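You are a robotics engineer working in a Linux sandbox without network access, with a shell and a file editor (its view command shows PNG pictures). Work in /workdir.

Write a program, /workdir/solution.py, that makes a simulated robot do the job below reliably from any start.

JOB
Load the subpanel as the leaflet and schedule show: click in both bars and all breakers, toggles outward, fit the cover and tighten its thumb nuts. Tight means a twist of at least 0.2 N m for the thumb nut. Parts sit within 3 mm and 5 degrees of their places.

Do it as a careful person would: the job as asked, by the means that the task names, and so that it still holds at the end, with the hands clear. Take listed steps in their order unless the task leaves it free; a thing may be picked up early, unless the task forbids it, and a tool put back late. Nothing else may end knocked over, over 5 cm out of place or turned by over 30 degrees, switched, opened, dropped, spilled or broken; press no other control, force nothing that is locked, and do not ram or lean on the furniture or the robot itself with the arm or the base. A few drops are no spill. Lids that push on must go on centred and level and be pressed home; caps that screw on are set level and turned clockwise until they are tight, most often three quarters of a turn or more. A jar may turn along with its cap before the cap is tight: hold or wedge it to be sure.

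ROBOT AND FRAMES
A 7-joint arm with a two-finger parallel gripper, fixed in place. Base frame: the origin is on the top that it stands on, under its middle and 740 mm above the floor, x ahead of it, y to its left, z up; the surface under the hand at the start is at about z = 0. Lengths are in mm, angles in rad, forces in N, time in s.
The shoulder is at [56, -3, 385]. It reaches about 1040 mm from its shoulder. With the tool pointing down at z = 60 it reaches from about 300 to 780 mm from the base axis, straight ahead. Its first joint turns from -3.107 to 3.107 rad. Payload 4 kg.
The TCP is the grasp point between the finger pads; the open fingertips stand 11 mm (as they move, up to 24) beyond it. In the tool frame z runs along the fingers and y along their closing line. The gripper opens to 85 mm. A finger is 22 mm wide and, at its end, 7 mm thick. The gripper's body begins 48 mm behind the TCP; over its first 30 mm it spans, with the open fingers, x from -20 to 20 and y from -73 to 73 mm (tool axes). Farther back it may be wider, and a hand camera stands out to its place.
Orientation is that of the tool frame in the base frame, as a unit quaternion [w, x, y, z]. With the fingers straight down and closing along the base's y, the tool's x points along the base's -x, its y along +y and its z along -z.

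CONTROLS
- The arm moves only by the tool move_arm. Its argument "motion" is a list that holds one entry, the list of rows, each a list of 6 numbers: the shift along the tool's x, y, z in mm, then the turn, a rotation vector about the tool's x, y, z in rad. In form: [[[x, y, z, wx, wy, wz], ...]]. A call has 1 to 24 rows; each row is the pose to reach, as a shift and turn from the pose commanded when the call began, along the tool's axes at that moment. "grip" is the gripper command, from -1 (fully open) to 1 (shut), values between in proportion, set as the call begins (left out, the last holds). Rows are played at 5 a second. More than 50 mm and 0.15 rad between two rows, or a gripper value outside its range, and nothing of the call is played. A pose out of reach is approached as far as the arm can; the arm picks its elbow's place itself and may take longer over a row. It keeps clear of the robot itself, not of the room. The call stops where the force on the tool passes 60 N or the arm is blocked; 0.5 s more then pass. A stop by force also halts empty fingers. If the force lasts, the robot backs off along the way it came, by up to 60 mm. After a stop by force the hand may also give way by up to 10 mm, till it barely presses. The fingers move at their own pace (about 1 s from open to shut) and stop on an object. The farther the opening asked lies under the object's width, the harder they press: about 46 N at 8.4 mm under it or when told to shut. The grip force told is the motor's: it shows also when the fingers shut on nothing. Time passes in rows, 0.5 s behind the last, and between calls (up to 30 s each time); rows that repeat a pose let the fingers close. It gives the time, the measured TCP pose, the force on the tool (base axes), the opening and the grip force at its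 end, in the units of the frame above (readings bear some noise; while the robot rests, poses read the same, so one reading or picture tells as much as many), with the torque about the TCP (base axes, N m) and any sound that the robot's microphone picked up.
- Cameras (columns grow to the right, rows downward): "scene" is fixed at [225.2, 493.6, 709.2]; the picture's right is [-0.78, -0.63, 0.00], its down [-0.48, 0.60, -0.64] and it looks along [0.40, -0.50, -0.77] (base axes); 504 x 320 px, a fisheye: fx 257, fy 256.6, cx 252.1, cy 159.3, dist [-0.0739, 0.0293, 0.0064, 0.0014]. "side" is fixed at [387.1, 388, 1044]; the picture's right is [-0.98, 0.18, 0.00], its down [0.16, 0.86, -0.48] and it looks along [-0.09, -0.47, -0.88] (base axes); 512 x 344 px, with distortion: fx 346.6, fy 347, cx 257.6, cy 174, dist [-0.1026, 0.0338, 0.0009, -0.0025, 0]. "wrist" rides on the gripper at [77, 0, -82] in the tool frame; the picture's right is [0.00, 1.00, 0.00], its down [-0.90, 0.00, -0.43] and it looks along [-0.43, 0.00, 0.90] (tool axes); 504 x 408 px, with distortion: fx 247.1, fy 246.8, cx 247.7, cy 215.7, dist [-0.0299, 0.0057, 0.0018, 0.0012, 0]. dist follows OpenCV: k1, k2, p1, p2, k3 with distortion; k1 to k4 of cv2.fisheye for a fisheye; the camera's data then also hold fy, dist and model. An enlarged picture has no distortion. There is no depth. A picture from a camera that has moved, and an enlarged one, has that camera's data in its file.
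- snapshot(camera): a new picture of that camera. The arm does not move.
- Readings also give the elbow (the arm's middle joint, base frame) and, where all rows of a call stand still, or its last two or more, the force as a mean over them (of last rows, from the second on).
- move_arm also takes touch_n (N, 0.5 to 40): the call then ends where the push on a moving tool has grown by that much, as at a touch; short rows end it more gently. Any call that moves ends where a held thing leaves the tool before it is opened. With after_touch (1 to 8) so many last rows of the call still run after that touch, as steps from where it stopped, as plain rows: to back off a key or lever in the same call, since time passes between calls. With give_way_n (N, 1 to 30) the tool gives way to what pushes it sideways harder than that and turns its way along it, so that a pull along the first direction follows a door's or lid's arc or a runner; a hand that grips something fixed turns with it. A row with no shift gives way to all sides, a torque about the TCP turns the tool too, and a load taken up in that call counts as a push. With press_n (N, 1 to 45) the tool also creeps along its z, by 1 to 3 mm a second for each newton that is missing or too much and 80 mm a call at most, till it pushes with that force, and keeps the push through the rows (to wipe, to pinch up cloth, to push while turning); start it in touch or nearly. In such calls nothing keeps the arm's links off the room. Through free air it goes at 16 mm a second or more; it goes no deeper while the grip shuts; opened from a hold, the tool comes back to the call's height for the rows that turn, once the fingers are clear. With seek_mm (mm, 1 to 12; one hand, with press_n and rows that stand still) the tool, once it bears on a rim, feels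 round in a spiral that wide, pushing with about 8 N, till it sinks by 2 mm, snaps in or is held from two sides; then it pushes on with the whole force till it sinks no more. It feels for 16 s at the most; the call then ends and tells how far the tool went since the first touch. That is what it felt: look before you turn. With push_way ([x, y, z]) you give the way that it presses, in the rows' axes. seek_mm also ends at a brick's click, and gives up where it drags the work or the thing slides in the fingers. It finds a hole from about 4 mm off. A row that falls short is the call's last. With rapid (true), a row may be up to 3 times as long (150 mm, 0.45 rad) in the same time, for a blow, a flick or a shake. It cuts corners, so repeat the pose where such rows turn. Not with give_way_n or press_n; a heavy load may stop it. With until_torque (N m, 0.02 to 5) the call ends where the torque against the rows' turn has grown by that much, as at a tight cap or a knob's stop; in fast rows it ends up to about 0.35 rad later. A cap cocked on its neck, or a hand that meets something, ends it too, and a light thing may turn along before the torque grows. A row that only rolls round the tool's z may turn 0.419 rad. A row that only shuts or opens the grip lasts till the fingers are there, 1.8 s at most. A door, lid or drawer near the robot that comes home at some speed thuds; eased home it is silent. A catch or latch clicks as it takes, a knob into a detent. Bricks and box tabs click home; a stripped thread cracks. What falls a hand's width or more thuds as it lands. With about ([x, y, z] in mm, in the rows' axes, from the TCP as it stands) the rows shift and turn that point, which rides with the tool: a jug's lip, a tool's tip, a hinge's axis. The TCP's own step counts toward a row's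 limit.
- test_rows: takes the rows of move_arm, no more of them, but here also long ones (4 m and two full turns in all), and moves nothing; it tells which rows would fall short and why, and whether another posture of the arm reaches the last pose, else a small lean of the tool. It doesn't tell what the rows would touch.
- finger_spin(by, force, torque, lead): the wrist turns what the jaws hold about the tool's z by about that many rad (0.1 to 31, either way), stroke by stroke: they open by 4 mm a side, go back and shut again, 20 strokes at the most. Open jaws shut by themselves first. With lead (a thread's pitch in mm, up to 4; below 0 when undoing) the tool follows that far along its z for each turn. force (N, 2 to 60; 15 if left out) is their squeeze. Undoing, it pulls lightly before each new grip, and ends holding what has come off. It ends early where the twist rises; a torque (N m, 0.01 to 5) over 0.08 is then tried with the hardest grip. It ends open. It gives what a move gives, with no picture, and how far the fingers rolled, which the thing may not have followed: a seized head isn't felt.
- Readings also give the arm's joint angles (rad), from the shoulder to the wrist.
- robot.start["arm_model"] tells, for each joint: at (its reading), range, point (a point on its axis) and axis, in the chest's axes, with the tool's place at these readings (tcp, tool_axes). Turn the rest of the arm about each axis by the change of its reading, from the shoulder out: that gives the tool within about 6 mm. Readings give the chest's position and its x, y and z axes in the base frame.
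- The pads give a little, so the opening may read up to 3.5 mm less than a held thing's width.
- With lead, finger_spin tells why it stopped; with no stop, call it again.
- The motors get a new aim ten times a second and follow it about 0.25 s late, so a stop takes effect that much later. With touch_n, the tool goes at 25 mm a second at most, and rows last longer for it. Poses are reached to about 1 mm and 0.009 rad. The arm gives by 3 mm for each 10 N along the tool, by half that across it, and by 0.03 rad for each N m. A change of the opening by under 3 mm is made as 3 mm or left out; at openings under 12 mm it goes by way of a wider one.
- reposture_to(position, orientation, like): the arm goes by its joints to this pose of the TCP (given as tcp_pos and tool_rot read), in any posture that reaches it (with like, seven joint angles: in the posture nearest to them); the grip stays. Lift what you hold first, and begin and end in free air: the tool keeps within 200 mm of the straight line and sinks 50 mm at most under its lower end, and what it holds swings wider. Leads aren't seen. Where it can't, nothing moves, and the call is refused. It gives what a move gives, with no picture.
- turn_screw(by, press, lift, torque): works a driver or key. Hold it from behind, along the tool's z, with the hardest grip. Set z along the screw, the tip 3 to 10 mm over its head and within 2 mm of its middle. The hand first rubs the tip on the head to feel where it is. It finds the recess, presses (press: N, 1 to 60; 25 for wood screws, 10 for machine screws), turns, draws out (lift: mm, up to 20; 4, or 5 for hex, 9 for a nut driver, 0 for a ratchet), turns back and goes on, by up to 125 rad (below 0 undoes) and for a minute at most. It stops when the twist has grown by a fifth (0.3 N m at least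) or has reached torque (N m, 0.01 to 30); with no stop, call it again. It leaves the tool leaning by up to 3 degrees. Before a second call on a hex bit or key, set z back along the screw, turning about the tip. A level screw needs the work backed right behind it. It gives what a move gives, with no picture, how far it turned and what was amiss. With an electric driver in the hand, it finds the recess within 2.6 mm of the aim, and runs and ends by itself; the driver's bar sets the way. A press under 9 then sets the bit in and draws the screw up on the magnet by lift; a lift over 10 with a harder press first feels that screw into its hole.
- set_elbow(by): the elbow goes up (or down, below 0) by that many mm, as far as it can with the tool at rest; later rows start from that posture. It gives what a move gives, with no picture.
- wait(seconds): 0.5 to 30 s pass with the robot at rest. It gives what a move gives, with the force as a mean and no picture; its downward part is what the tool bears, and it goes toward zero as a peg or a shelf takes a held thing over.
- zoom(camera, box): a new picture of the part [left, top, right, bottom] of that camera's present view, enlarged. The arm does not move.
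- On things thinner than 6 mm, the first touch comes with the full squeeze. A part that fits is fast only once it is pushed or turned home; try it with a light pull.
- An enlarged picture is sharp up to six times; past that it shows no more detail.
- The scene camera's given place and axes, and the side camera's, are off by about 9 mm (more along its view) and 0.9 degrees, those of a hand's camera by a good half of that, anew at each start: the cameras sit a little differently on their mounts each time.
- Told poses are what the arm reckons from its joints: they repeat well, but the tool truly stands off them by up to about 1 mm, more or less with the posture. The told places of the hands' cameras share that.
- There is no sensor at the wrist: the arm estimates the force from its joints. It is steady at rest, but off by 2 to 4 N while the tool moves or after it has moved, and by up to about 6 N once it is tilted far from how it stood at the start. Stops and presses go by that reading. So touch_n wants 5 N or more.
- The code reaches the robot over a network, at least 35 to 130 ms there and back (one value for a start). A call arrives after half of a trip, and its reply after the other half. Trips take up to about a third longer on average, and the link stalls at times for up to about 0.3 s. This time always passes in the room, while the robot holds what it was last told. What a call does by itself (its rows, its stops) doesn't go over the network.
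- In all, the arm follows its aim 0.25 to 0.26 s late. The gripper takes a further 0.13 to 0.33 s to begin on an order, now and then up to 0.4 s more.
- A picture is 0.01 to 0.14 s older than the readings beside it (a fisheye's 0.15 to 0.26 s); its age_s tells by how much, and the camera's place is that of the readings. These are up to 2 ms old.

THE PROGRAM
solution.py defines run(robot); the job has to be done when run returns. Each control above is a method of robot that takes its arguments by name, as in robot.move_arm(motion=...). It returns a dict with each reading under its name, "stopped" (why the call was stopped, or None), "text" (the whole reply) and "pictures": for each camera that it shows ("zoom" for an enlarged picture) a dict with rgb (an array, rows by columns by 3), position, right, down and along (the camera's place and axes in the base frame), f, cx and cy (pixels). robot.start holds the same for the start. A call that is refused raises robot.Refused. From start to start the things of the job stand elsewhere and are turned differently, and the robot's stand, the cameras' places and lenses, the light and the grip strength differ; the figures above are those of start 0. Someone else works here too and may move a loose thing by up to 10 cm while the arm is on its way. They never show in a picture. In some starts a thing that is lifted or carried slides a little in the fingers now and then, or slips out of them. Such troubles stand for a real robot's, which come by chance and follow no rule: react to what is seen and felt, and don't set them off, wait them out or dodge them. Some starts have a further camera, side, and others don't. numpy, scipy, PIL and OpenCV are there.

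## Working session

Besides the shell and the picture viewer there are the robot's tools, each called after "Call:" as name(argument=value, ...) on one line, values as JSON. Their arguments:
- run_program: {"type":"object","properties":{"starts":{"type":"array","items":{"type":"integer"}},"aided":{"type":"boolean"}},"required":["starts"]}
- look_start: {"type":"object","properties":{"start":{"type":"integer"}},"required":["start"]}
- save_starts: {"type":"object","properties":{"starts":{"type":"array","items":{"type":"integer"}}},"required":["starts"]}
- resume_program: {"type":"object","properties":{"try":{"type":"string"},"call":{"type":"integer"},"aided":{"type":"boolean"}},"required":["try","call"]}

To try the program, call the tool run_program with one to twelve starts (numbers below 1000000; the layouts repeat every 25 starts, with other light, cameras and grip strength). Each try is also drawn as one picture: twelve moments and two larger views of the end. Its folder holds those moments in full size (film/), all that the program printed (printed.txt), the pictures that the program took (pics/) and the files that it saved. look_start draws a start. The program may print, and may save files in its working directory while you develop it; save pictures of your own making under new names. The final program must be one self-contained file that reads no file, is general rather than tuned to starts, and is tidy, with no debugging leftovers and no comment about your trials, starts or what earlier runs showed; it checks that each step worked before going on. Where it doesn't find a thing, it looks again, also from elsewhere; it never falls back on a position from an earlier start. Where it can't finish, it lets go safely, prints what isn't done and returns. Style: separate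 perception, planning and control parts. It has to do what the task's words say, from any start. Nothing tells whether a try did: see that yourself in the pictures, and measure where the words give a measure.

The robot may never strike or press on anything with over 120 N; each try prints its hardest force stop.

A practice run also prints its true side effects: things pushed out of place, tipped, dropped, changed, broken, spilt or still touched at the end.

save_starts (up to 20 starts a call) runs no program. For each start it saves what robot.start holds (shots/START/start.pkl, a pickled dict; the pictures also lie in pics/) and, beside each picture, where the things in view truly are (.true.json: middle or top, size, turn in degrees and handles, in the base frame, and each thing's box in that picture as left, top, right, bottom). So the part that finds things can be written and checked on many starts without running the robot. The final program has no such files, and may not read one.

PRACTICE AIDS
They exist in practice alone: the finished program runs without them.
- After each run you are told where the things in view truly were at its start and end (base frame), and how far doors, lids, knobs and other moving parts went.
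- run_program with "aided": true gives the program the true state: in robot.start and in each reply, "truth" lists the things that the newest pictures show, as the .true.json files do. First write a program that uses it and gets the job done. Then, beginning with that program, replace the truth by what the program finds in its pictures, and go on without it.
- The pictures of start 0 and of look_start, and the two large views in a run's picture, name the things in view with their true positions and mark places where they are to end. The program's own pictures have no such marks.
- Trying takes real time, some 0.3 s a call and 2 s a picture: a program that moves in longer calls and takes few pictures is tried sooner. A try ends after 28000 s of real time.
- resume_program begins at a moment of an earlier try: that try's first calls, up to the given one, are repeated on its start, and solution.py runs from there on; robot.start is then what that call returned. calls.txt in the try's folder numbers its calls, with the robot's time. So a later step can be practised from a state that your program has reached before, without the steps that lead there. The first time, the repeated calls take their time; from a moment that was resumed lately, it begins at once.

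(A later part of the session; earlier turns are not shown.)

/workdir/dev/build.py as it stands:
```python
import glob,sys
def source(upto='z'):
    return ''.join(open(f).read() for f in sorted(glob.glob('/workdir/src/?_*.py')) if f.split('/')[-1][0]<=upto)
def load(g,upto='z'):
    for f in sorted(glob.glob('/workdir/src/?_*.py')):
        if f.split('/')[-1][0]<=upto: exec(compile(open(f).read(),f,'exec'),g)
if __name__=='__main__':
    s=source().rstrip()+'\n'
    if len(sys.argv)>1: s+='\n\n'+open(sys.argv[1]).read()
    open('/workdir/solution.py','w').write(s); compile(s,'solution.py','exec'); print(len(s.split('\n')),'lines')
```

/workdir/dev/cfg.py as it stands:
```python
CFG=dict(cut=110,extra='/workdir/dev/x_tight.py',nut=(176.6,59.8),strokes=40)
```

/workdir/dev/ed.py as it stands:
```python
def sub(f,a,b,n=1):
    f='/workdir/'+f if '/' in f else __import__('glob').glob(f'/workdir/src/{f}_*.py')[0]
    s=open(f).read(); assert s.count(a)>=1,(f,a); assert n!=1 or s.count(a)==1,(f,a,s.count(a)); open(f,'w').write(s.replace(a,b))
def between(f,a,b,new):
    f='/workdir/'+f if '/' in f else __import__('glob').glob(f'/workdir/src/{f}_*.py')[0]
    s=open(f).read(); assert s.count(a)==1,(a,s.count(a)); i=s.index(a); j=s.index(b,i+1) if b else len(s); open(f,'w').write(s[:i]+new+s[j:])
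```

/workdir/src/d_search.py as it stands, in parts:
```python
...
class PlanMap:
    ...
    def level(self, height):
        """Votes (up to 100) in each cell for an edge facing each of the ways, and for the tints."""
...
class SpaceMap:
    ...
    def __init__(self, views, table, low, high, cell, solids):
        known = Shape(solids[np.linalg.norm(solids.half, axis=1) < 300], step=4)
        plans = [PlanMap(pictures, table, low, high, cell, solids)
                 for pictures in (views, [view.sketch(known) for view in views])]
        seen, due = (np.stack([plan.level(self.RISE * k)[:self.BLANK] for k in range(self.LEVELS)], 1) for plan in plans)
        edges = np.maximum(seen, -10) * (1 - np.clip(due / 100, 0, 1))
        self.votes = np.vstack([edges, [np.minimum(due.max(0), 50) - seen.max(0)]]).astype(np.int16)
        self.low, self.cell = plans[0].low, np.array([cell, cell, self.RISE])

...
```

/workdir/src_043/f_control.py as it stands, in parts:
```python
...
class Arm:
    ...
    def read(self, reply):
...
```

```bash
cd /workdir; cat dev/harness.py dev/tail.py dev/x_drop.py dev/lg.sh dev/t_sp.py; cat src/f_control.py
```

```text
CFG = {}
exec(open('/workdir/dev/cfg.py').read())
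_run = run
DEV = dict(calls=0, t=0.0, pic=0, depth=0)
def s6(T): return np.r_[T[:3, 3], np.degrees(rotvec(T))].round(1)
def log(*a): LOG.write(f"{DEV['calls']:4d} {DEV['t']:6.0f} " + ' '.join(str(x) for x in a) + '\n')
class Spy:
    def __init__(s, robot): s._r = robot; s.start = robot.start; s.Refused = robot.Refused
    def __getattr__(s, name):
        f = getattr(s._r, name)
        def call(**kw):
            try: r = f(**kw)
            except s.Refused as e: log('REFUSED', name, e); raise
            DEV['calls'] += 1; DEV['t'] = r.get('time', DEV['t'])
            if 'truth' in r: DEV['truth'] = r['truth']
            if 'tcp_pos' in r and name not in ('snapshot', 'zoom'):
                extra = [l[:170] for l in r['text'].split('\n') if not l.startswith(('time', 'tcp_pos', 'tool_rot', 'ft_force', 'torque', 'opening', 'finger_force', 'joint', 'elbow', 'chest', 'mean f'))]
                extra = [l.replace('out of reach, approached as far as the arm can:','OOR').replace("the force on the tool changed by as much as was asked; the commanded pose now lies on the row's line, as far along as the tool got", 'touch') for l in extra]
                o = {k: (np.round(v, 2) if k != 'push_way' else '') for k, v in kw.items() if k != 'motion'}
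                log('   .', name if name != 'move_arm' else len(kw['motion'][0]), *[f'{k}={v}' for k, v in o.items()], 'p', np.array(r['tcp_pos']), 'F', np.array(r['ft_force']), 'Tz', r['torque'][2], 'op', r['opening'], 'q', np.array(r['joint angles']).round(1), 'el', round(r['elbow'][2]), *extra)
            return r
        return call
def pack(p): return dict(model=MODELS.index(p.model), pose=p.pose, score=p.score, misfits={KINDS.index(k): v for k, v in p.misfits.items()}, grain=p.grain, screws=p.screws)
def unpack(d): return Part(MODELS[d['model']], d['pose'], d['score'], {KINDS[k]: v for k, v in d['misfits'].items()}, d['grain'], d['screws'])
def dump_scene(sc):
    return sc and dict(table=sc.table, panel=sc.panel, boards={(0 if k is LEAFLET else 1): v for k, v in sc.boards.items()}, loose=[pack(p) for p in sc.loose], fitted=[pack(p) for p in sc.fitted])
def load_scene(d):
    sc = Scene(d['table']); sc.panel = d['panel']; sc.boards = {(LEAFLET, SCHEDULE_BOARD)[k]: v for k, v in d['boards'].items()}
    sc.loose = [unpack(p) for p in d['loose']]; sc.fitted = [unpack(p) for p in d['fitted']]; return sc
def desc(p, sc=None):
    if p is None: return 'None'
    up = 'xyz'[abs(p.pose[2, :3]).argmax()]; up = ('+' if p.pose[2, 'xyz'.index(up)] > 0 else '-') + up
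    m = sorted(p.misfits.values())
    return f"<{p.kind.name[:9]} {p.middle.round().astype(int)} {up} s={p.score:.2f} g={p.grain:.1f}" + (f" mis={m[0]:.2f}/{m[1]:.2f}" if len(m) > 1 else f" scr={p.screws:.1f}" if p.model in BARS else '') + '>'
def wrap(cls, name, before=None, after=None):
    f = getattr(cls, name)
    def g(self, *a, **k):
        if before: log(name, before(self, *a, **k))
        t = time.process_time(); r = f(self, *a, **k)
        if after: log(name, '->', after(self, r, *a, **k), f'cpu={time.process_time() - t:.1f}')
        return r
    setattr(cls, name, g)
def install_spies():
    global fit
    view0 = Arm.view
    def view(self, picture):
        v = view0(self, picture); n = DEV['calls']; v.n = n
        d = {k: x for k, x in picture.items() if k != 'rgb'}; job = DEV.get('job')
        d.update(jpg=cv2.imencode('.jpg', picture['rgb'][:, :, ::-1], [cv2.IMWRITE_JPEG_QUALITY, 96, cv2.IMWRITE_JPEG_SAMPLING_FACTOR, cv2.IMWRITE_JPEG_SAMPLING_FACTOR_444])[1], told=v.told, opening=self.opening, mount=self.mount, truth=DEV.get('truth'),
                 held=self.held and (self.held.pose, self.held.width), scene=job and dump_scene(job.scene), part=job and job.part and pack(job.part), step=DEV.get('step'))
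        pickle.dump(d, open(f'v{n:04d}.pkl', 'wb')); log('   pic', 'zoom' if 'dist' not in picture else 'wide'); return v
    Arm.view = view
    fit0 = fit
    def fit(shape, pose, views, ways, reach, blockers=Boxes()):
        r = fit0(shape, pose, views, ways, reach, blockers); who = sys._getframe(1).f_code.co_name
        if who not in ('judge', 'score_part', 'fit_in_hand', 'sight_panel', 'find_boards', '<listcomp>', '<genexpr>'): log('   fit', who, f's={r.score:.2f} seen={r.seen:.2f}', s6(inverse(pose) @ r.pose))
        return r
    global fit_in_hand, calibrate, sight_panel
    cal0, sp0 = calibrate, sight_panel
    def calibrate(s):
        r = cal0(s); log('   cal', len(s), s6(r[0]), s6(r[1])); return r
    def sight_panel(g, v, *a):
        r = sp0(g, v, *a); log('   sight', f's={r.score:.2f} seen={r.seen:.2f}', s6(inverse(g) @ r.pose)); return r
    fih = fit_in_hand
    def fit_in_hand(shape, grip, up, view, blockers):
        r, slid = fih(shape, grip, up, view, blockers); pose = view.tool @ inverse(grip.pose)
        log('   in_hand', f's={r.score:.2f} seen={r.seen:.2f} w={r.weight:.0f}', s6(shift(-shape.middle) @ inverse(pose) @ r.pose @ shift(shape.middle)), 'SLID' * bool(slid)); return r, slid
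    def save(self, place):
        k = PLACES.index(place); DEV['step'] = k
        pickle.dump(dict(scene=dump_scene(self.scene), mount=self.arm.mount, offs=self.arm.camera_offsets, lens=self.arm.lens_picture, calls=DEV['calls']), open(f'state{k:02d}.pkl', 'wb'))
        if k >= CFG.get('stop', 99): raise Missing('dev stop')
        return f'===== {k} {place.kind.name} {place.where}'
    wrap(Job, 'fill', save)
    wrap(Scout, 'survey', None, lambda s, r: f'{len(s.scene.boards)} boards\n' + '\n'.join(desc(p) for p in s.scene.loose))
    wrap(Scout, 'measure_panel', None, lambda s, r, *a: (r, s6(s.arm.mount), r and s6(s.scene.panel)))
    wrap(Scout, 'inspect', lambda s, p: desc(p), lambda s, r, p: desc(r))
    wrap(Scout, 'tour', lambda s, *a: '')
    wrap(Scene, 'track', None, lambda s, r, v: 'gone ' + ' '.join(desc(p) for p in r))
    wrap(Scene, 'search', None, lambda s, r, *a, **k: len(s.loose))
    tilt = lambda T: round(np.degrees(np.arccos(np.clip(-T[2, 2], -1, 1))))
    wrap(Job, 'pick_up', lambda s, p, *a: desc(p), lambda s, r, *a: f'w={s.arm.held.width:.0f} tilt={tilt(s.arm.tool)}')
    wrap(Job, 'carry', None, lambda s, r, *a: f'place={r[1]} tilt={tilt(s.arm.tool)}')
    wrap(Job, 'twist', None, lambda s, r, nut, g, length, od: f'{r} len={length} od={od} z={s.arm.tool[2,3]:.1f}')
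    for n in ('set_down', 'install', 'recover'): wrap(Job, n, lambda s, *a: '')
    wrap(Job, 'let_go', lambda s, *a, **k: f'snaps={s.arm.snaps} pops={s.arm.pops}')
    err0 = Setback.__init__
    def err(self, *a):
        if a and a[0] != 'there is no clear route': log('SETBACK', *a)
        else: log('   noroute')
        err0(self, *a)
    Setback.__init__ = err
def run(robot):
    global LOG
    globals()['print'] = lambda *a: (log('PRINT', *a), sys.stdout.write(' '.join(map(str, a))[:CFG.get('cut', 150)] + '\n'))
    LOG = open('log.txt', 'w', buffering=1); install_spies(); t0 = time.time()
    init0 = Job.__init__
    def init(self, arm): init0(self, arm); DEV['job'] = self; arm.lens_picture = robot.start['pictures']['wrist']
    Job.__init__ = init
    if 'resume' in CFG:
        def when(folder, k): return next(float(l.split()[1]) for l in open(f'/workdir/runs/{folder}/log.txt') if f'fill ===== {k} ' in l)
        folder, k = min(CFG['resume'], key=lambda c: abs(when(*c) - robot.start['time'])); st = pickle.load(open(f'/workdir/runs/{folder}/state{k:02d}.pkl', 'rb')); DEV['calls'] = st['calls']
        robot.start['pictures'] = {'wrist': st['lens']}
        def survey(self): self.scene = load_scene(st['scene']); self.arm.mount = st['mount']; self.arm.camera_offsets = st['offs']
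        Scout.survey = survey
        fill0 = Job.complete; Job.complete = lambda self, place: fill0(self, place) if PLACES.index(place) >= k else None
    if 'offset' in CFG:
        lower0 = Job.lower; rng = np.random.default_rng(1)
        Job.lower = lambda self, target, *a: lower0(self, shift(CFG['offset'] * (self.part.model is not KNOB) * heading(rng.uniform(0, 360))) @ target, *a)
    if 'extra' in CFG: exec(open(CFG['extra']).read(), globals())
    if 'skip' in CFG:
        fill1 = Job.complete; Job.complete = lambda self, place: fill1(self, place) if PLACES.index(place) not in CFG['skip'] else None
    try: _run(Spy(robot))
    except Exception: log(traceback.format_exc()); print('CRASH', traceback.format_exc()[-500:])
    print(f"step {DEV.get('step')} t={DEV['t']:.0f} real={time.time() - t0:.0f}")
# ---------------- development harness ----------------
import sys, time, pickle, os, traceback, glob
np.set_printoptions(precision=2, suppress=True, linewidth=220)
exec(open('/workdir/dev/harness.py').read())
# dev hook: after n places, drop parts into the panel and photograph them
import os
_rng = np.random.default_rng()
_N = {100: 0, 101: 2, 102: 3, 103: 5, 105: 7, 106: 9}
def _drop_run(self, place):
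    k = PLACES.index(place); n = DEV.setdefault('n', None)
    if n is None:
        key = int(abs(self.scene.panel[0, 3]) * 10) ; n = DEV['n'] = CFG['fill'].pop(0) if False else None
    return k
_complete = Job.complete
def _claim():
    for i, n in enumerate(CFG['fills']):
        try: os.close(os.open(f"/workdir/tmp/claim_{CFG['tag']}_{i}", os.O_CREAT | os.O_EXCL)); return n
        except FileExistsError: pass
    return 4
def complete(self, place):
    k = PLACES.index(place)
    if 'n' not in DEV: DEV['n'] = _claim(); log('FILL', DEV['n'])
    if k < DEV['n']: return _complete(self, place)
    if k >= min(DEV['n'] + 4, 14): raise Missing('dev stop')
    arm, panel = self.arm, self.scene.panel
    self.unseen = box(150, 130, (0, 120)).at(panel) if k > DEV['n'] else Boxes()
    try:
        part = self.find(place.kind); self.pick_up(part, Transfer(self.scene, part, None))
        goals = []
        while len(goals) < 10:
            T = shift(apply(panel, [_rng.uniform(-120, 120), _rng.uniform(-100, 100), _rng.uniform(170, 220)])) @ turn(Z, _rng.uniform(0, 360)) @ turn(X, _rng.uniform(0, 40)) @ DOWN
            if Posture(T).room[0] > 5: goals.append(T)
        self.go_to_first(goals); log('DROP', part.kind.name, (inverse(panel) @ arm.tool)[:3, 3].round())
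        arm.set_fingers(FULL_OPENING); self.scene.loose.remove(part); self.part = None
        self.unseen = box(150, 130, (0, 120)).at(panel); corners = PANEL_HULL.at(panel).corners(); ns = []
        for side in [Z] + [slanted(24, heading(a)) for a in range(0, 360, 90)]:
            with suppress(Setback):
                self.go_to_see(corners, 370, [(way, 3 * np.linalg.norm(way - side)) for way in [side] + [w for w, _ in FROM_ABOVE]])
                ns.append(arm.look(corners, 30).n)
        log('DROPPED', KINDS.index(part.kind), *ns)
    except Setback: self.recover()
Job.complete = complete
#!/bin/bash
# usage: lg.sh run [from_call] [to_call] [all]
f=$(ls -d /workdir/runs/$1* | head -1)/log.txt
awk -v a=${2:-0} -v b=${3:-99999} '/^ *[0-9]+ +[0-9]+ /{n=$1} n>=a && n<=b' $f | grep -v " pic " | if [ -z "$4" ]; then grep -v "^ *[0-9]* *[0-9]*    \. \|track -> gone  cpu\|search ->"; else cat; fi | sed 's/  */ /g' | cut -c1-${W:-190}
import sys; sys.argv=sys.argv[:2]
from t_any3 import setup
from d import *
for i in eval(sys.argv[1]):
    vs,sc,kind,true=setup(i); shape=kind.model.shape; t0=time.time(); c=sc.panel[:3,3]+40*Z+CUBE*[150,150,40]
    f=fit(sc.assembly(),sc.panel,vs,FLAT,5)
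    p=sc.search_space(vs,c.min(0),c.max(0),kind.model); t1=time.time()
    e=p and true is not None and np.linalg.norm(apply(p.pose,shape.body.corners())-apply(true,shape.body.corners()),axis=1).max().round(1)
    G=p and Transfer(sc,p,None).grips(p)
    print(i,kind.name[:8],f'panel {f.score:.2f} {f.seen:.1f}',desc(p),'err',e,p and p.lodged,p and len(G),f'{t1-t0:.0f}s {time.time()-t1:.0f}s',flush=True)


# ======================================================================================
# Control: the arm, its fingers and its camera
# ======================================================================================

def spaced(tools, steps):
    """Rows along a path of poses, `steps` mm apart; a turn counts by how far it swings the wrist."""
    tools = np.asarray(tools)
    moves = np.linalg.norm(np.diff(tools[:, :3, 3], axis=0), axis=1)
    turns = np.linalg.norm(rotvec(inverse(tools[:-1]) @ tools[1:]), axis=1)
    progress = np.r_[0, np.cumsum(np.maximum(moves, 330 * turns) / steps + 1e-6)]
    marks = np.interp(np.linspace(0, progress[-1], int(progress[-1]) + 2)[1:], progress, np.arange(len(tools)))
    return [blend(tools[int(mark)], tools[int(np.ceil(mark))], mark % 1) for mark in marks]


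class Arm:
    """Moves the tool and keeps the latest readings. `aim` is the pose last commanded."""
    STIFFNESS = np.array([6.0, 6.0, 2.9])       # N for each mm that the arm gives, along the tool's axes

    def __init__(self, robot):
        self.robot, self.mount = robot, SAME
        self.held = None                    # the grip on the part in hand
        self.snaps, self.pops = 0, 0        # how often a part was heard to go home, and to come loose
        self.read(robot.start)
        self.aim, self.camera_offsets = self.tool, []
        self.asked = self.opening           # the opening last commanded
        self.idle = self.force              # the force as it read before the latest touch
        self.lens = self.view(robot.start['pictures']['wrist'])

    def call(self, control, **arguments):
        try:
            return getattr(self.robot, control)(**arguments)
        except self.robot.Refused as refusal:
            raise Setback(f'{control} was refused: {refusal}') from refusal

    def read(self, reply):
        self.tool = shift(reply['tcp_pos'])
        self.tool[:3, :3] = Rotation.from_quat(np.roll(reply['tool_rot'], -1)).as_matrix()
        self.force, self.torque = np.array(reply['ft_force']), np.array(reply['torque'])
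        self.opening, self.joints, self.elbow = reply['opening'], np.array(reply['joint angles']), reply['elbow']
        heard = reply['text'].partition('heard')[2]
        self.snaps += heard.count('snap') + heard.count('click')
        self.pops += heard.count('pop')

    @property
    def free(self):
        """Whether nothing keeps the tool from its aim: it neither pushes nor is shut on something fixed."""
        return abs(self.force).max() < 8 and (self.held or self.asked > 0)

    def view(self, picture):
        """A picture as a view, with the camera's told place brought in line with the tool's."""
        told = frame(picture['position'], np.array(picture['right']), picture['along'])
        self.camera_offsets.append(told[:3, 3] - (self.tool @ CAMERA_ON_TOOL)[:3, 3])
        return View(picture, shift(-np.median(self.camera_offsets, axis=0)) @ told, self.opening, self.mount)

    def look(self, points=None, margin=12.0):
        """A picture of the hand camera: the whole view, or enlarged round some points."""
        if points is None:
            return self.view(self.call('snapshot', camera='wrist')['pictures']['wrist'])
        self.lens.told = self.tool @ CAMERA_ON_TOOL
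        self.lens.remount(self.mount)
        size, pixels = self.lens.size, self.lens.project(points)
        low, high = np.clip(pixels.min(0), 0, size), np.clip(pixels.max(0), 0, size)
        needed = high - low + 2 * margin / self.lens.grain(points.mean(0))
        half = size / 2 * np.clip((needed / size).max(), 0.17, 0.95)
        middle = np.clip((low + high) / 2, half, size - half)
        reply = self.call('zoom', camera='wrist', box=np.r_[middle - half, middle + half].tolist())
        return self.view(reply['pictures']['zoom'])

    def play(self, tools, **options):
        """Takes the tool through these poses, one row each. Tells why it stopped early, if it did."""
        while len(tools):
            tools = np.array([*spaced([self.aim, tools[0]], 48), *tools[1:]])
            steps = inverse(self.aim) @ tools[:24]
            rows = np.hstack([steps[:, :3, 3], rotvec(steps)])
            rows = rows[np.cumsum(np.linalg.norm(rows[:, 3:], axis=1) > 2.65) <= 1]
            reply = self.call('move_arm', motion=[rows.tolist()], **options)
            self.read(reply)
            self.aim, tools = tools[len(rows) - 1], tools[len(rows):]
            stop = reply['stopped'] or ('out of reach' if 'out of reach' in reply['text'] else None)
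            if stop:
                self.aim = self.tool
            elif self.free and 'grip' not in options:
                distance, angle = difference(self.aim, self.tool)
                self.aim = blend(self.aim, self.tool, 1 if distance > 2.5 or angle > 1.5 else 0.25)
            if self.held and reply['stopped'] and not options:
                self.read(self.call('wait', seconds=0.5))
            if self.held and self.opening < self.held.width - 6:
                self.held = None
                raise Setback('it slipped out of the fingers')
            if stop:
                return stop
        return None

    def follow(self, route):
        """Goes along a planned route, more slowly where there is little room, and keeps the elbow up."""
        rows, last = [], self.aim
        for tools, gaps in route:
            rows += spaced([last, *tools[1:]], np.clip(1.2 * np.minimum(gaps[1:], gaps[:-1]), 12, 45))
            last = rows[-1]
            rows += [last] * int(gaps[-1] < 40)
        for piece in np.array_split(rows, len(rows) // 24 + 1):
            stop = self.play(piece)
            if stop:
                raise Setback(f'the arm was held up on its way: {stop}')
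            if Posture(self.tool).elbow[0, 2] - self.elbow[2] > 10:
                self.read(self.call('set_elbow', by=300))

    def slide(self, goal, step=15.0, **options):
        """Goes straight to a pose."""
        return self.play(spaced([self.aim, goal], step), **options)

    def settle(self, goal, tolerance=0.45):
        """Goes straight to a pose nearby, and works off what the arm falls short."""
        self.slide(goal)
        force = self.force
        for _ in range(3):
            distance, angle = difference(goal, self.tool)
            if max(distance, 1.3 * angle) < tolerance or distance > 4 or np.linalg.norm(self.force - force) > 2.5:
                break
            self.slide(self.aim @ inverse(self.tool) @ goal)

    def touch(self, goal, force=8.0, step=3.0):
        """Goes gently toward a pose; tells whether something stopped the tool well short of it."""
        self.idle = self.force
        return bool(self.slide(goal, step, touch_n=force)) and difference(goal, self.tool)[0] > 2

    def press(self, force, **options):
        """Pushes straight down with this force."""
        self.play([self.aim] * 5, press_n=force, push_way=(-self.aim[2, :3]).tolist(), **options)
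        self.aim = self.tool

    def ease(self):
        """Takes back what the arm has given under a push, so that it rests without strain."""
        before = np.inf
        while 6 < (strain := np.linalg.norm(self.force - self.idle)) < 0.8 * before:
            before = strain
            self.slide(self.aim @ shift((self.force - self.idle) @ self.tool[:3, :3] / self.STIFFNESS))
        self.aim = self.tool

    def set_fingers(self, opening):
        self.held = None
        if max(abs(opening - self.opening), abs(opening - self.asked)) > 2:
            self.play([self.aim], grip=float(1 - 2 * opening / FULL_OPENING))
            self.asked = opening

    def back_off(self, distance=APPROACH):
        self.slide(self.aim @ shift(-distance * Z))
```

```bash
cd /workdir; cat src/e_plan.py; cat dev/t_any3.py | head -50
```

```text
# ======================================================================================
# Planning: the arm's reach and its routes
# ======================================================================================

SHOULDER = np.array([60.0, 0.0, 384.8])
UPPER_ARM, FOREARM, WRIST = 420.8, 314.3, 309.5
NEAREST, FARTHEST = 251.0, 720.0        # the wrist's centre from the shoulder
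LEAST_LEAN = 0.17                       # of the upper arm, in rad: more upright, the elbow wanders off
DOWN = turn(Y, 180) @ turn(Z, 180)      # fingers down, camera ahead


class Setback(Exception):
    """A step can't be done, or didn't work, as things stand."""


class Missing(Setback):
    """A part is nowhere to be seen."""


class Posture:
    """How the arm stands, with its elbow up, for each of many poses of the tool."""

    def __init__(self, tools):
        tools = np.reshape(tools, (-1, 4, 4))
        self.wrist = tools[:, :3, 3] - WRIST * tools[:, :3, 2]
        arm = self.wrist - SHOULDER
        self.span = np.linalg.norm(arm, axis=1)
        self.swing = np.arctan2(arm[:, 1], arm[:, 0])
        bend = np.arccos(np.clip((self.span ** 2 - UPPER_ARM ** 2 - FOREARM ** 2) / (2 * UPPER_ARM * FOREARM), -1, 1))
        self.lean = (np.arccos(arm[:, 2] / self.span)
                     - np.arctan2(FOREARM * np.sin(bend), UPPER_ARM + FOREARM * np.cos(bend)))
        forearm = Rotation.from_euler('ZY', np.column_stack([self.swing, self.lean + bend])).as_matrix()
        self.elbow = self.wrist - FOREARM * forearm[:, :, 2]
        m = forearm.transpose(0, 2, 1) @ tools[:, :3, :3] * [-1, -1, 1]
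        self.flex = np.arccos(np.clip(m[:, 2, 2], -1, 1))
        self.tuck = m[:, 0, 2]      # how far the hand bends inward; bent outward, the wrist is apt to flip over
        self.roll = -np.arctan2(m[:, 1, 0] - m[:, 0, 1], m[:, 0, 0] + m[:, 1, 1])
        self.wring = -np.arctan2(m[:, 1, 2], self.tuck) * np.minimum(1, self.flex / 0.4)

    @property
    def room(self):
        """How far the arm is from the nearest of its limits, in steps of 3 mm or 0.02 rad."""
        angles = [self.lean - LEAST_LEAN, 2.6 - abs(self.swing), 1.9 - self.flex, self.tuck + 0.1 * self.flex ** 2,
                  2.8 - abs(self.roll), 2.8 - abs(self.roll - self.wring)]
        return np.minimum(np.min(angles, axis=0) / 0.02, np.minimum(self.span - NEAREST, FARTHEST - self.span) / 3)

    def strain(self, reserve=0.0):
        """Grows toward the joints' ends; infinite where less room is left than the reserve."""
        excess = np.maximum([abs(self.roll - self.wring) - 1.5, abs(self.wring) - 0.6, NEAREST + 15 - self.span,
                             self.span - FARTHEST + 40, 0.35 - self.lean, 0.2 - self.tuck], 0)
        return np.where(self.room > reserve, [0.33, 0.5, 2e-3, 3e-4, 10, 10] @ excess ** 2, np.inf)

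    def forearm_gap(self, obstacles):
        points = np.linspace(self.wrist, self.elbow, 5).reshape(-1, 3)
        tall = obstacles[obstacles.middle[:, 2] + np.linalg.norm(obstacles.half, axis=1) > 150]
        return tall.distance(points).min(0, initial=1e3).reshape(5, -1).min(0) - 50


def within_reach(tools):
    """The tool's poses, each moved outward or inward just as far as the arm needs."""
    arm = tools[:, :3, 3] - WRIST * tools[:, :3, 2] - SHOULDER
    out = np.linalg.norm(arm[:, :2], axis=1)
    least, most = (np.sqrt(np.maximum(span ** 2 - arm[:, 2] ** 2, 0)) for span in (NEAREST, FARTHEST))
    drop = arm[:, 2] - UPPER_ARM * np.cos(LEAST_LEAN)
    least = np.maximum(least, UPPER_ARM * np.sin(LEAST_LEAN) + np.sqrt(np.maximum(FOREARM ** 2 - drop ** 2, 0)))
    tools = tools.copy()
    tools[:, :2, 3] += unit(arm[:, :2]) * (np.clip(out, np.maximum(least, 150), most) - out)[:, None]
    return tools


def coordinates(tool):
    """A pose as swing, distance and height of the wrist, tilt against the upright, and roll."""
    wrist = tool[:3, 3] - WRIST * tool[:3, 2] - SHOULDER
    swing = np.arctan2(wrist[1], wrist[0])
    local = twist(-swing * Z) @ tool
    tilt = unit(np.cross(-Z, local[:3, 2])) * np.arccos(np.clip(-local[2, 2], -1, 1))
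    roll = np.radians(bearing((twist(-tilt) @ local)[:3, 0]))
    return np.r_[swing, apply(twist(-swing * Z), tool[:3, 3] - SHOULDER), tilt[:2], roll]


def sweep(start, end, count):
    """Poses from one set of coordinates to another, both included."""
    steps = np.linspace(start, end, count)
    swing = Rotation.from_rotvec(np.outer(steps[:, 0], Z))
    tilt = Rotation.from_rotvec(np.pad(steps[:, 4:6], ((0, 0), (0, 1))))
    tools = np.tile(SAME, (count, 1, 1))
    tools[:, :3, :3] = (swing * tilt * Rotation.from_rotvec(np.outer(steps[:, 6], Z))).as_matrix() @ DOWN[:3, :3]
    tools[:, :3, 3] = swing.apply(steps[:, 1:4]) + SHOULDER
    return tools


def travel(start, end):
    """About how far the hand goes between coordinates, with turns counted as ways too."""
    change = (end - start) * [450, 1, 1, 1, 330, 330, 200]
    return np.linalg.norm(change, axis=-1)


def plan_route(start, goal, body, obstacles):
    """Poses that take the hand, whose solid is `body`, clear of everything; and its gap at each."""
    for narrows in (10, 90):
        if route := find_route(start, goal, body, obstacles + TABLE, narrows):
            return route
    raise Setback('there is no clear route')


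def find_route(start, goal, body, obstacles, narrows):
    """A route that has as little room as its ends only within `narrows` mm of them, if there is one."""
    ends = np.array([start, goal])
    end_gaps, start_room = np.minimum(body.gaps(ends, obstacles), 20) - 1.5, Posture(start).room[0]
    arm_gap = min(Posture(start).forearm_gap(obstacles)[0] - 3, 10)

    def leg(a, b):
        wanted = sweep(a, b, int(travel(a, b) / 9) + 2)
        tools = within_reach(wanted)
        offsets = np.linalg.norm(tools[:, None, :3, 3] - ends[:, :3, 3], axis=2)
        tools[offsets.min(1) < 1] = wanted[offsets.min(1) < 1]
        posture, gaps = Posture(tools), body.gaps(tools, obstacles, 40)
        needed = np.minimum((end_gaps + 0.2 * np.maximum(offsets - narrows, 0)).min(1), 20)
        reached = (posture.room > np.minimum(start_room - 3 + offsets[:, 0] / 40, -1.5)) | (offsets[:, 0] < 25)
        clear = (gaps >= needed) & (posture.forearm_gap(obstacles) > arm_gap)
        return (tools, gaps) if (reached & clear).all() else None

    nodes = [coordinates(start), coordinates(goal)]
    for tool in (start, goal):
        offsets = [height * Z for height in (30, 70, 120, 190, 280)] + [-80 * tool[:3, 2], -160 * tool[:3, 2]]
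        offsets += [110 * heading(angle) + height * Z for angle in range(0, 360, 60) for height in (20, 90)]
        stops = [coordinates(via) for via in within_reach(np.array([shift(offset) @ tool for offset in offsets]))]
        nodes += stops + [stop * [1, 1, 1, 1, 0, 0, 1] for stop in stops[1:5]] + [stops[4] * [1, 1, 1, 1, 0, 0, 0]]
    nodes = np.array(nodes)
    lengths = travel(nodes[:, None], nodes[None]) + 25
    stuck = [k for k in range(2, len(nodes)) if leg(nodes[k], nodes[k]) is None]
    lengths[stuck], lengths[:, stuck] = np.inf, np.inf
    legs = {}
    for _ in range(400):
        costs, before = dijkstra(lengths, indices=1, return_predecessors=True)
        if np.isinf(costs[0]):
            break
        node, route = 0, []
        while node != 1:
            pair = node, before[node]
            if pair not in legs:
                legs[pair] = leg(nodes[node], nodes[before[node]])
            if legs[pair] is None:
                lengths[pair] = lengths[pair[::-1]] = np.inf
                break
            route.append(legs[pair])
            node = before[node]
        else:
            return route
    return None


def camera_poses(target, toward_eye, distance):
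    """Poses of the tool that show the target from that side, in the picture's part beyond the fingers."""
    ahead = frame(target + distance * toward_eye, X, -toward_eye)
    return np.array([ahead @ turn(Z, roll) @ turn(X, -8) @ inverse(CAMERA_ON_TOOL) for roll in range(0, 360, 20)])


def lookouts(targets, sides, distance, start, opening, obstacles, blockers=Boxes(), roll=None):
    """Poses of the tool for a picture of these points, best first; `sides` are (way to the eye, drawback)."""
    middle, options = targets.mean(0), []
    for toward_eye, drawback in sides:
        tools = camera_poses(middle, toward_eye, distance)
        posture = Posture(tools)
        cost = drawback + posture.strain() + 4 * blockers.hide(targets, middle + distance * toward_eye).mean()
        cost += (travel(coordinates(start), np.array([coordinates(tool) for tool in tools])) / 800 if roll is None
                 else 3 * abs(posture.roll - roll))
        cost[np.minimum(hand(opening).gaps(tools, obstacles + TABLE), posture.forearm_gap(obstacles)) < 25] = np.inf
        options.append((cost.min(), tools[cost.argmin()]))
    return [tool for cost, tool in sorted(options, key=lambda option: option[0]) if np.isfinite(cost)]


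def overlook(swing, distance=480):
    """A pose high over everything, from which the camera sees the worktop on that side."""
    return shift(SHOULDER * X + distance * heading(swing) + 400 * Z) @ turn(Z, swing) @ turn(Y, -12) @ DOWN


def slanted(degrees, toward):
    return np.cos(np.radians(degrees)) * Z + np.sin(np.radians(degrees)) * unit(toward)


def facing(normal):
    """Sides from which to look at a face."""
    return [(slanted(slant, heading(bearing(normal) + aside)), abs(slant - 50) / 40 + abs(aside) / 40)
            for slant in (30, 40, 50, 60) for aside in (-40, -20, 0, 20, 40)] if abs(normal[2]) < 0.5 else FROM_ABOVE


def sides_near(way):
    """Sides from which to look, the better the nearer they are to this one."""
    return [(way, 0.0)] + [(side, 5 * np.linalg.norm(side - way)) for side, _ in FROM_ABOVE]


FROM_ABOVE = [(Z, 0.0)] + [(slanted(slant, heading(angle)), slant / 40)
                           for slant in (18, 36) for angle in range(0, 360, 45)]


# ======================================================================================
# Planning: grips, and setting a part down on the way to turn it over
# ======================================================================================

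APPROACH = 35.0     # the hand comes to a grip, and leaves it, along the fingers over this distance


def by_size(grips, in_panel=False):
    """Each width and opening that occurs among some grips, and which of them have it."""
    sizes = np.array([(int(grip.width), grip.opening(in_panel)) for grip in grips])
    return [(*size, (sizes == size).all(1)) for size in np.unique(sizes, axis=0).tolist()]


def grip_costs(poses, grips, obstacles, in_panel=False, leeway=0.0, hover=20.0):
    """How awkward each grip is on the part at each pose; infinite where it can't be taken.
    A grip that is already taken gets some leeway, since it is never quite as planned."""
    poses = np.reshape(poses, (-1, 4, 4))
    if not len(poses):
        return np.zeros((0, len(grips)))
    tools = poses[:, None] @ np.array([grip.pose for grip in grips])
    backed = tools @ shift(-APPROACH * Z)
    room = np.minimum(Posture(backed).room, Posture(shift(hover * Z) @ tools).room)
    costs = np.where(room > -0.5 - leeway / 1.5, Posture(tools).strain(1 - leeway), np.inf).reshape(len(poses), -1)
    costs += np.array([grip.drawback for grip in grips]) + (5 if in_panel else 1.2) * (1 + tools[..., 2, 2])
    costs[tools[..., 2, 2] > (-0.7 if in_panel else 0.05) + 0.02 * leeway] = np.inf
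    obstacles = obstacles + TABLE
    for width, opening, mine in by_size(grips, in_panel):
        for body, where in ((fingers(width), tools), (hand(opening), tools), (hand(opening), backed)):
            chosen = np.isfinite(costs) & mine
            if chosen.any():
                gaps = body.gaps(where[chosen], obstacles, 12)
                costs[chosen] += np.where(gaps > (1 if in_panel else 2) - leeway, (12 - gaps) / 30, np.inf)
    chosen = np.isfinite(costs)
    if chosen.any():
        costs[chosen] += np.where(Posture(tools[chosen]).forearm_gap(obstacles) > 15, 0, np.inf)
    return costs


def makeshift(grip, pose):
    """A grip as it is, less deep, or turned a little, and clear of the table: ways out of a tight spot."""
    turns = [(X, 0)] + [(axis, side * angle) for axis, angles in ((X, (7, 14)), (Y, (5, 10)), (Z, (6, 12, 18, 24)))
                        for angle in angles for side in (-1, 1)]
    for (axis, angle), back in itertools.product(turns, (0, 5)):
        tool = grip.pose @ about((fingertip(grip.width) - 7) * Z, turn(axis, angle)) @ shift(-back * Z)
        skew = abs(angle) * (axis is not Y)
        variant = Grip(tool, grip.width, grip.drawback + skew / 15 + back / 10, False, 2 + skew / 2)
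        rise = 1.5 - (fingers(variant.opening()) + fingers(int(grip.width))).at(pose @ tool).corners()[:, 2].min()
        if rise < 5.5:
            yield replace(variant, pose=shift(max(rise, 0) * pose[2, :3]) @ tool)


def nips(shape, pose):
    """Grips from above on any two opposite faces of a part's bulk, even if only by a corner."""
    body, grips = shape.body, []
    bulk = body[body.half.prod(1) > 0.15 * body.half.prod(1).max()]
    for (middle, half, axes), k in itertools.product(zip(bulk.middle, bulk.half, bulk.axes), range(3)):
        spans = [np.outer(np.linspace(-half[j], half[j], min(int(half[j] / 3) + 1, 13)), axes[:, j])
                 for j in (k - 1, k - 2)]
        for (sin, cos), a, b in itertools.product(map(sine_cosine, range(0, 360, 15)), *spans):
            toward_hand, tip = sin * axes[:, k - 1] + cos * axes[:, k - 2], middle + a + b
            if pose[2, :3] @ toward_hand > 0.4 and half[k] < 39:
                lever = np.linalg.norm(tip + 10 * toward_hand - shape.middle)
                grips += pinches(axes[:, k], 2 * half[k], toward_hand, tip, 1 + lever / 20, False)
    return [replace(grip, play=2) for grip in grips]


def take_hold(grips, body):
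    """Tells for each grip whether the open fingers pass a solid, and both pads then find it."""
    tools, sound = np.array([grip.pose for grip in grips]), np.zeros(len(grips), bool)
    for width, opening, mine in by_size(grips):
        pad = box(9, (width / 2 - 6, width / 2), (fingertip(width) - 30, fingertip(width) - 4))
        sound[mine] = ((fingers(opening).gaps(tools[mine], body) > 1) & (pad.gaps(tools[mine], body) < -1.5)
                       & (pad.at(turn(Z, 180)).gaps(tools[mine], body) < -1.5))
    return sound


def free_spots(scene, part, count=5):
    """Roomy spots on the table, within easy reach and not far out of the part's way."""
    grid = np.array([(x, y, 0) for x in range(-520, 521, 20) for y in range(-280, 341, 20)])
    spots = apply(scene.panel, grid)
    room = scene.solids(without=part).distance(spots + 10 * Z).min(0)
    out = np.linalg.norm(spots[:, :2] - SHOULDER[:2], axis=1)
    detour = sum(np.linalg.norm(spots - point, axis=1) for point in (part.middle, scene.panel[:3, 3]))
    cost = detour / 400 + np.maximum(abs(out - 450) - 60, 0) / 50 + np.maximum(130 - room, 0) / 30
    cost[(room < 62) | (abs(np.arctan2(spots[:, 1], spots[:, 0] - SHOULDER[0])) > 2.1)] = np.inf
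    chosen = []
    while len(chosen) < count and np.isfinite(cost.min()):
        chosen.append((spots[cost.argmin()], cost.min()))
        cost[np.linalg.norm(spots - chosen[-1][0], axis=1) < 90] = np.inf
    return chosen


class Transfer:
    """The cheapest chain of grips and stops on the table that takes a part to its place, or,
    with no place, just out of the way."""
    STOP = 2.0

    def __init__(self, scene, part, place):
        self.model, self.obstacles = part.model, scene.solids(without=part)
        self.goals = [scene.panel @ place.pose @ turn(Z, yaw) for yaw in part.model.yaws] if place else []
        stops = [(shift(spot) @ turn(Z, yaw) @ rest, cost / 3) for spot, cost in free_spots(scene, part)
                 for rest in part.model.rests(part.model.parked) for yaw in range(0, 360, 30)]
        stops = [(pose, cost) for pose, cost in stops if part.model.shape.body.gaps(pose, self.obstacles)[0] > 10]
        self.poses = np.array(self.goals + [pose for pose, _ in stops])
        self.costs = self.costs_at_targets(self.model.grips)
        toll = np.array([0.0] * len(self.goals) + [self.STOP + cost for _, cost in stops])
        self.remaining = np.where(toll > 0, np.inf, 0) if place else toll
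        for _ in range(4):
            self.once_held = (self.costs + self.remaining[:, None]).min(0)
            if place:
                self.remaining = np.where(toll > 0, toll + (self.costs + self.once_held).min(1), 0)

    def costs_at_targets(self, grips, leeway=0.0):
        unfit = [0 if grip.firm else np.inf for grip in grips]
        return np.vstack([grip_costs(self.goals, grips, self.obstacles, True, leeway, self.model.hover) + unfit,
                          grip_costs(self.poses[len(self.goals):], grips, self.obstacles, False, leeway)])

    def grips(self, part):
        """The grips that can be taken on the part as it lies, best first."""
        grips = list(self.model.grips)
        costs = grip_costs(part.pose, grips, self.obstacles)[0] + (np.inf if part.lodged else self.once_held)
        if np.isfinite(costs).sum() < 3:
            shape = self.model.shape
            others = [variant for grip in grips for variant in makeshift(grip, part.pose)] + nips(shape, part.pose)
            now = np.where(take_hold(others, shape.body), grip_costs(part.pose, others, self.obstacles)[0], np.inf)
            best = np.argsort(now)[:400]
            others = [others[k] for k in best]
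            later = (self.costs_at_targets(others, leeway=0.5) + self.remaining[:, None]).min(0, initial=np.inf)
            grips, costs = grips + others, np.r_[costs, now[best] + later + 2]
        return [grips[k] for k in np.argsort(costs) if np.isfinite(costs[k])]

    def targets(self, held):
        """Where to take the part, which is held like this, best first, and whether that is its place."""
        costs = self.costs_at_targets([held], leeway=1.5)[:, 0] + self.remaining
        return [(self.poses[k], k < len(self.goals)) for k in np.argsort(costs) if np.isfinite(costs[k])]


def longest_stroke(nut, grip, obstacles):
    """The yaw of the grip on the nut from which it can be turned farthest clockwise, and how far."""
    yaws = np.arange(360, -360, -10)
    tools = np.array([nut @ turn(Z, yaw) @ grip.pose for yaw in yaws])
    posture, best, run = Posture(tools), (0, 0), 0
    free = (hand(grip.opening()).gaps(tools, obstacles) > 1.5) & (posture.forearm_gap(obstacles) > 15)
    free &= posture.room > 0
    for k in range(1, len(yaws)):
        run = run + 10 if free[k - 1] and free[k] else 0
        best = max(best, (run, yaws[k] + run))
    return best[::-1]


def plan_strokes(nut, obstacles):
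    """The grip at which each stroke on a nut begins, and the stroke's length in degrees. That is a little
    short of a multiple of the nut's flats, so that the next stroke finds them square to the jaws."""
    grips = tilted_grips(25, 6, range(0, 41, 5), [0], lead=19)
    options = [(grip, *longest_stroke(nut, grip, obstacles)) for grip in grips]
    grip, yaw, length = max(options, key=lambda option: min(option[2], 270) / (1 + 2 * option[0].drawback))
    if length < 40:
        raise Setback('there is no room to turn the nut')
    return Grip(turn(Z, yaw) @ grip.pose, grip.width), min((length + 5) // 45, 6) * 45 - 5


def centred(nut, grip, tool):
    """Where a nut stands, given that jaws shut on it are drawn to its middle along their closing line."""
    closing = unit(tool[:3, 1] * (X + Y))
    return shift(closing * (closing @ (tool @ inverse(grip.pose) - nut)[:3, 3])) @ nut


def stroke(nut, grip, start, end):
    """The poses that turn a nut from one clockwise angle to another and follow its thread."""
    angles = np.linspace(start, end, int(abs(end - start) / 8) + 2)
    return [nut @ shift(-angle / 360 * Z) @ turn(Z, -angle) @ grip.pose for angle in angles[1:]]
from drops import *
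import copy
from t_any import case,tips
P=dict(n=260,step=7,pstep=9,neg=-40,lam=1.0,pw=1.0,floor=-10,thr=0.45,dil=0,cap=50,cell=3.0,tol=0,pb=0,pw2=1.0,k=1)
for a in sys.argv[2:]: k,x=a.split('='); P[k]=float(x) if '.' in x else int(x)
src=open('/workdir/src/d_search.py').read(); a=src.index('class PlanMap'); exec(src[a:src.index('def plan_marks')].replace('0.45 ** 2',"P['thr'] ** 2"))
def thin(points,step):
    keep=[]
    for k in np.random.default_rng(0).permutation(len(points)):
        if not keep or np.linalg.norm(points[keep]-points[k],axis=1).min()>step: keep.append(k)
    return np.array(keep)
@lru_cache(maxsize=None)
def any_marks(shape):
    out=[]; faces=np.vstack([shape.body.faces(share)[0] for share in (0.25,0.5,0.75)])
    faces=faces[np.linalg.norm(faces[:,None]-shape.points,axis=2).min(1)>4]
    for tip in tips(P['n']):
        rest=tip@shift(-shape.middle); up=rest[2,:3]; eye=shape.middle+5000*up
        t=shape.tangents@rest[:3,:3].T
        e=np.flatnonzero(shape.outline&(abs(t[:,2])<.75)&~shape.body.grown(-.15).hide(shape.sharp+.5*up,eye))
        E=apply(rest,shape.points[e]); k=thin(E*[1,1,0],P['step']); E,e=E[k],e[k]
        F=apply(rest,faces[~shape.body.hide(faces,eye)]); F=F[np.linalg.norm((F[:,None]-E)[...,:2],axis=2).min(1)>5]; F=F[thin(F*[1,1,0],P['pstep'])] if len(F) else F
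        out.append((rest,np.vstack([E,F]),np.arctan2(t[e,0],-t[e,1])))
    return out
def sketch(view,shape):
    seen=view.frames(shape.points); seen[seen]=~shape.body.grown(-.15).hide(shape.sharp[seen],view.eye)
    half=(shape.tangents*shape.lengths[:,None]/2)[seen]
    lines=view.project(np.stack([shape.points[seen]-half,shape.points[seen]+half],1))
    im=np.full(view.rgb.shape,5,np.float32); cv2.polylines(im,np.rint(lines*8).astype(np.int32),False,(15,15,15),1,cv2.LINE_8,3)
    v=copy.copy(view); v.tone=cv2.GaussianBlur(im,(0,0),.7); return v
def each(f,S): return np.array([[f(im) for im in ch] for ch in S])
def evidence(views,table,low,high,solids):
    heights=np.arange(0,129,8); W=12; known=Shape(solids[np.linalg.norm(solids.half,axis=1)<300],step=4)
    plan,plan2=(PlanMap(v,table,low,high,P['cell'],solids) for v in (views,[sketch(v,known) for v in views]))
    stack,due=(np.array([p.level(int(z))[:W] for z in heights]).transpose(1,0,2,3).astype(np.float32) for p in (plan,plan2))
    wide=each(lambda im:cv2.dilate(im,np.ones((3,3))),due) if P['dil']==1 else each(lambda im:cv2.GaussianBlur(im,(0,0),1),due) if P['dil']==2 else due
    wide=np.maximum(wide,0)
    edges=np.maximum(stack-P['lam']*wide,P['floor']) if P['k']==1 else np.maximum(stack,P['floor'])*(1-np.minimum(P['lam']*wide/100,1))
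    if P['tol']==1: edges=each(lambda im:cv2.dilate(im,np.ones((2,2))),edges)
    if P['tol']==2: edges=each(lambda im:im-cv2.GaussianBlur(im,(0,0),4),edges)
    if P['tol']==3: edges=each(lambda im:cv2.GaussianBlur(im,(0,0),.6)-cv2.GaussianBlur(im,(0,0),4),edges)
    plain=P['pw']*(np.minimum(due.max(0,keepdims=True),P['cap'])-P['pw2']*stack.max(0,keepdims=True)+P['pb'])
    stack=np.concatenate([edges,plain]).astype(np.int16)
    gx,gy=np.meshgrid(*[plan.low[i]+plan.cell*np.arange(plan.size[i]) for i in (0,1)])
    for k,z in enumerate(heights if P["neg"]<1 else []):
        stack[:,k,solids.distance(np.stack([gx,gy,gx*0+z],-1).reshape(-1,3)).min(0).reshape(gx.shape)<1.5]=P['neg']
    return plan,stack
def rummage(plan,stack,shape):
    pad=int(shape.radius/plan.cell)+2; zp=int(shape.radius/8)+2; W=12
    stack=np.pad(stack,((0,0),(zp,zp),(pad,pad),(pad,pad))); stack[:,:zp]=-100
    nx,ny=plan.size; nz=11; found=[]
```

```bash
cd /workdir; cat > tmp/e1.py <<'EOF'
exec(open('/workdir/dev/ed.py').read())
sub('d', """        seen, due = (np.stack([plan.level(self.RISE * k)[:self.BLANK] for k in range(self.LEVELS)], 1) for plan in plans)
""", """        heights = self.RISE * np.arange(self.LEVELS)
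        seen, due = (np.stack([plan.level(height)[:self.BLANK] for height in heights], 1) for plan in plans)
""")
EOF
python tmp/e1.py; echo "CFG=dict(cut=110)" > dev/cfg.py; python dev/build.py; (python dev/t_sp.py "range(0,12)" > tmp/sp_a.txt 2>&1 &  python dev/t_sp.py "range(12,23)" > tmp/sp_b.txt 2>&1; wait); cat tmp/sp_a.txt tmp/sp_b.txt
```

```text
2285 lines
Still running in the background as job /tmp/bash_jobs.1000/ac0ed0d9c403 (pid 12353).
```

```bash
cat /tmp/bash_jobs.1000/ac0ed0d9c403/stdout
```

```text
2285 lines
0 15 A bre panel 0.53 2.6 <15 A brea [314  18  31] -y s=0.53 g=1.1 mis=0.09/1.68> err 1.9 True 15 45s 3s
1 ground f panel 0.48 2.6 <ground fa [258 -14  46] -y s=0.58 g=1.0 mis=0.33/0.79> err 0.0 True 6 45s 4s
2 arc faul panel 0.47 2.6 <15 A brea [345 -34  45] -z s=0.44 g=1.0 mis=0.75/0.75> err 0.5 True 0 47s 3s
3 dryer br panel 0.57 3.4 <dryer bre [320  99  54] +z s=0.48 g=0.9 mis=0.19/1.76> err 0.2 True 400 54s 3s
4 15 A bre panel 0.52 3.4 <15 A brea [291 206  32] +y s=0.50 g=0.9 mis=0.07/1.71> err 4.2 True 110 46s 2s
5 ground f panel 0.46 3.3 <ground fa [234 133  36] -y s=0.69 g=1.0 mis=0.09/0.47> err 0.2 True 9 46s 2s
6 15 A bre panel 0.44 3.4 None err None None None 47s 0s
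7 15 A bre panel 0.51 2.8 <15 A brea [382  97  36] +y s=0.46 g=1.0 mis=0.14/1.59> err 1.3 True 0 47s 2s
8 15 A bre panel 0.47 2.7 <15 A brea [312  99  37] +y s=0.50 g=1.0 mis=0.10/1.57> err 0.1 True 4 48s 2s
9 ground f panel 0.45 2.7 <ground fa [377  55  59] -y s=0.64 g=1.0 mis=0.07/0.47> err 0.1 True 68 51s 3s
10 20 A bre panel 0.43 2.7 <20 A brea [233  89  33] -y s=0.62 g=1.0 mis=0.07/1.32> err 0.1 True 0 46s 3s
11 15 A bre panel 0.60 3.1 <15 A brea [266 130  37] -y s=0.61 g=0.9 mis=0.06/1.67> err 0.0 True 102 44s 3s
12 ground f panel 0.57 3.1 <ground fa [378  68  33] -y s=0.64 g=1.0 mis=0.17/0.52> err 0.1 True 0 45s 3s
13 15 A bre panel 0.52 3.1 <15 A brea [360 129  46] -y s=0.59 g=1.0 mis=0.24/1.80> err 0.0 True 122 48s 3s
14 15 A bre panel 0.52 3.1 <15 A brea [394 263  75] -y s=0.62 g=0.8 mis=0.10/1.61> err 0.0 True 368 49s 3s
15 neutral  panel 0.64 3.5 <neutral b [228 318  38] -z s=0.82 g=1.0 scr=2.8> err 0.0 True 44 38s 4s
16 ground b panel 0.63 3.5 <ground ba [242 249  33] +x s=0.76 g=1.0 scr=1.0> err 0.6 True 286 30s 3s
17 dryer br panel 0.58 3.5 <dryer bre [344 314  52] -y s=0.62 g=0.9 mis=0.16/1.65> err 0.0 True 400 52s 3s
18 15 A bre panel 0.56 3.5 <15 A brea [319 173  41] -y s=0.56 g=0.9 mis=0.18/1.79> err 0.1 True 322 45s 2s
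19 ground f panel 0.58 2.9 <15 A brea [244 164  35] +y s=0.27 g=1.1 mis=0.55/1.03> err False True 35 46s 2s
20 15 A bre panel 0.58 2.9 None err None None None 46s 0s
21 15 A bre panel 0.55 3.0 <15 A brea [268 331  77] -y s=0.55 g=0.8 mis=0.19/1.46> err 0.3 True 391 48s 3s
22 ground f panel 0.52 2.9 <ground fa [381 153  51] -x s=0.59 g=1.0 mis=0.18/0.54> err 0.2 True 5 48s 3s
```

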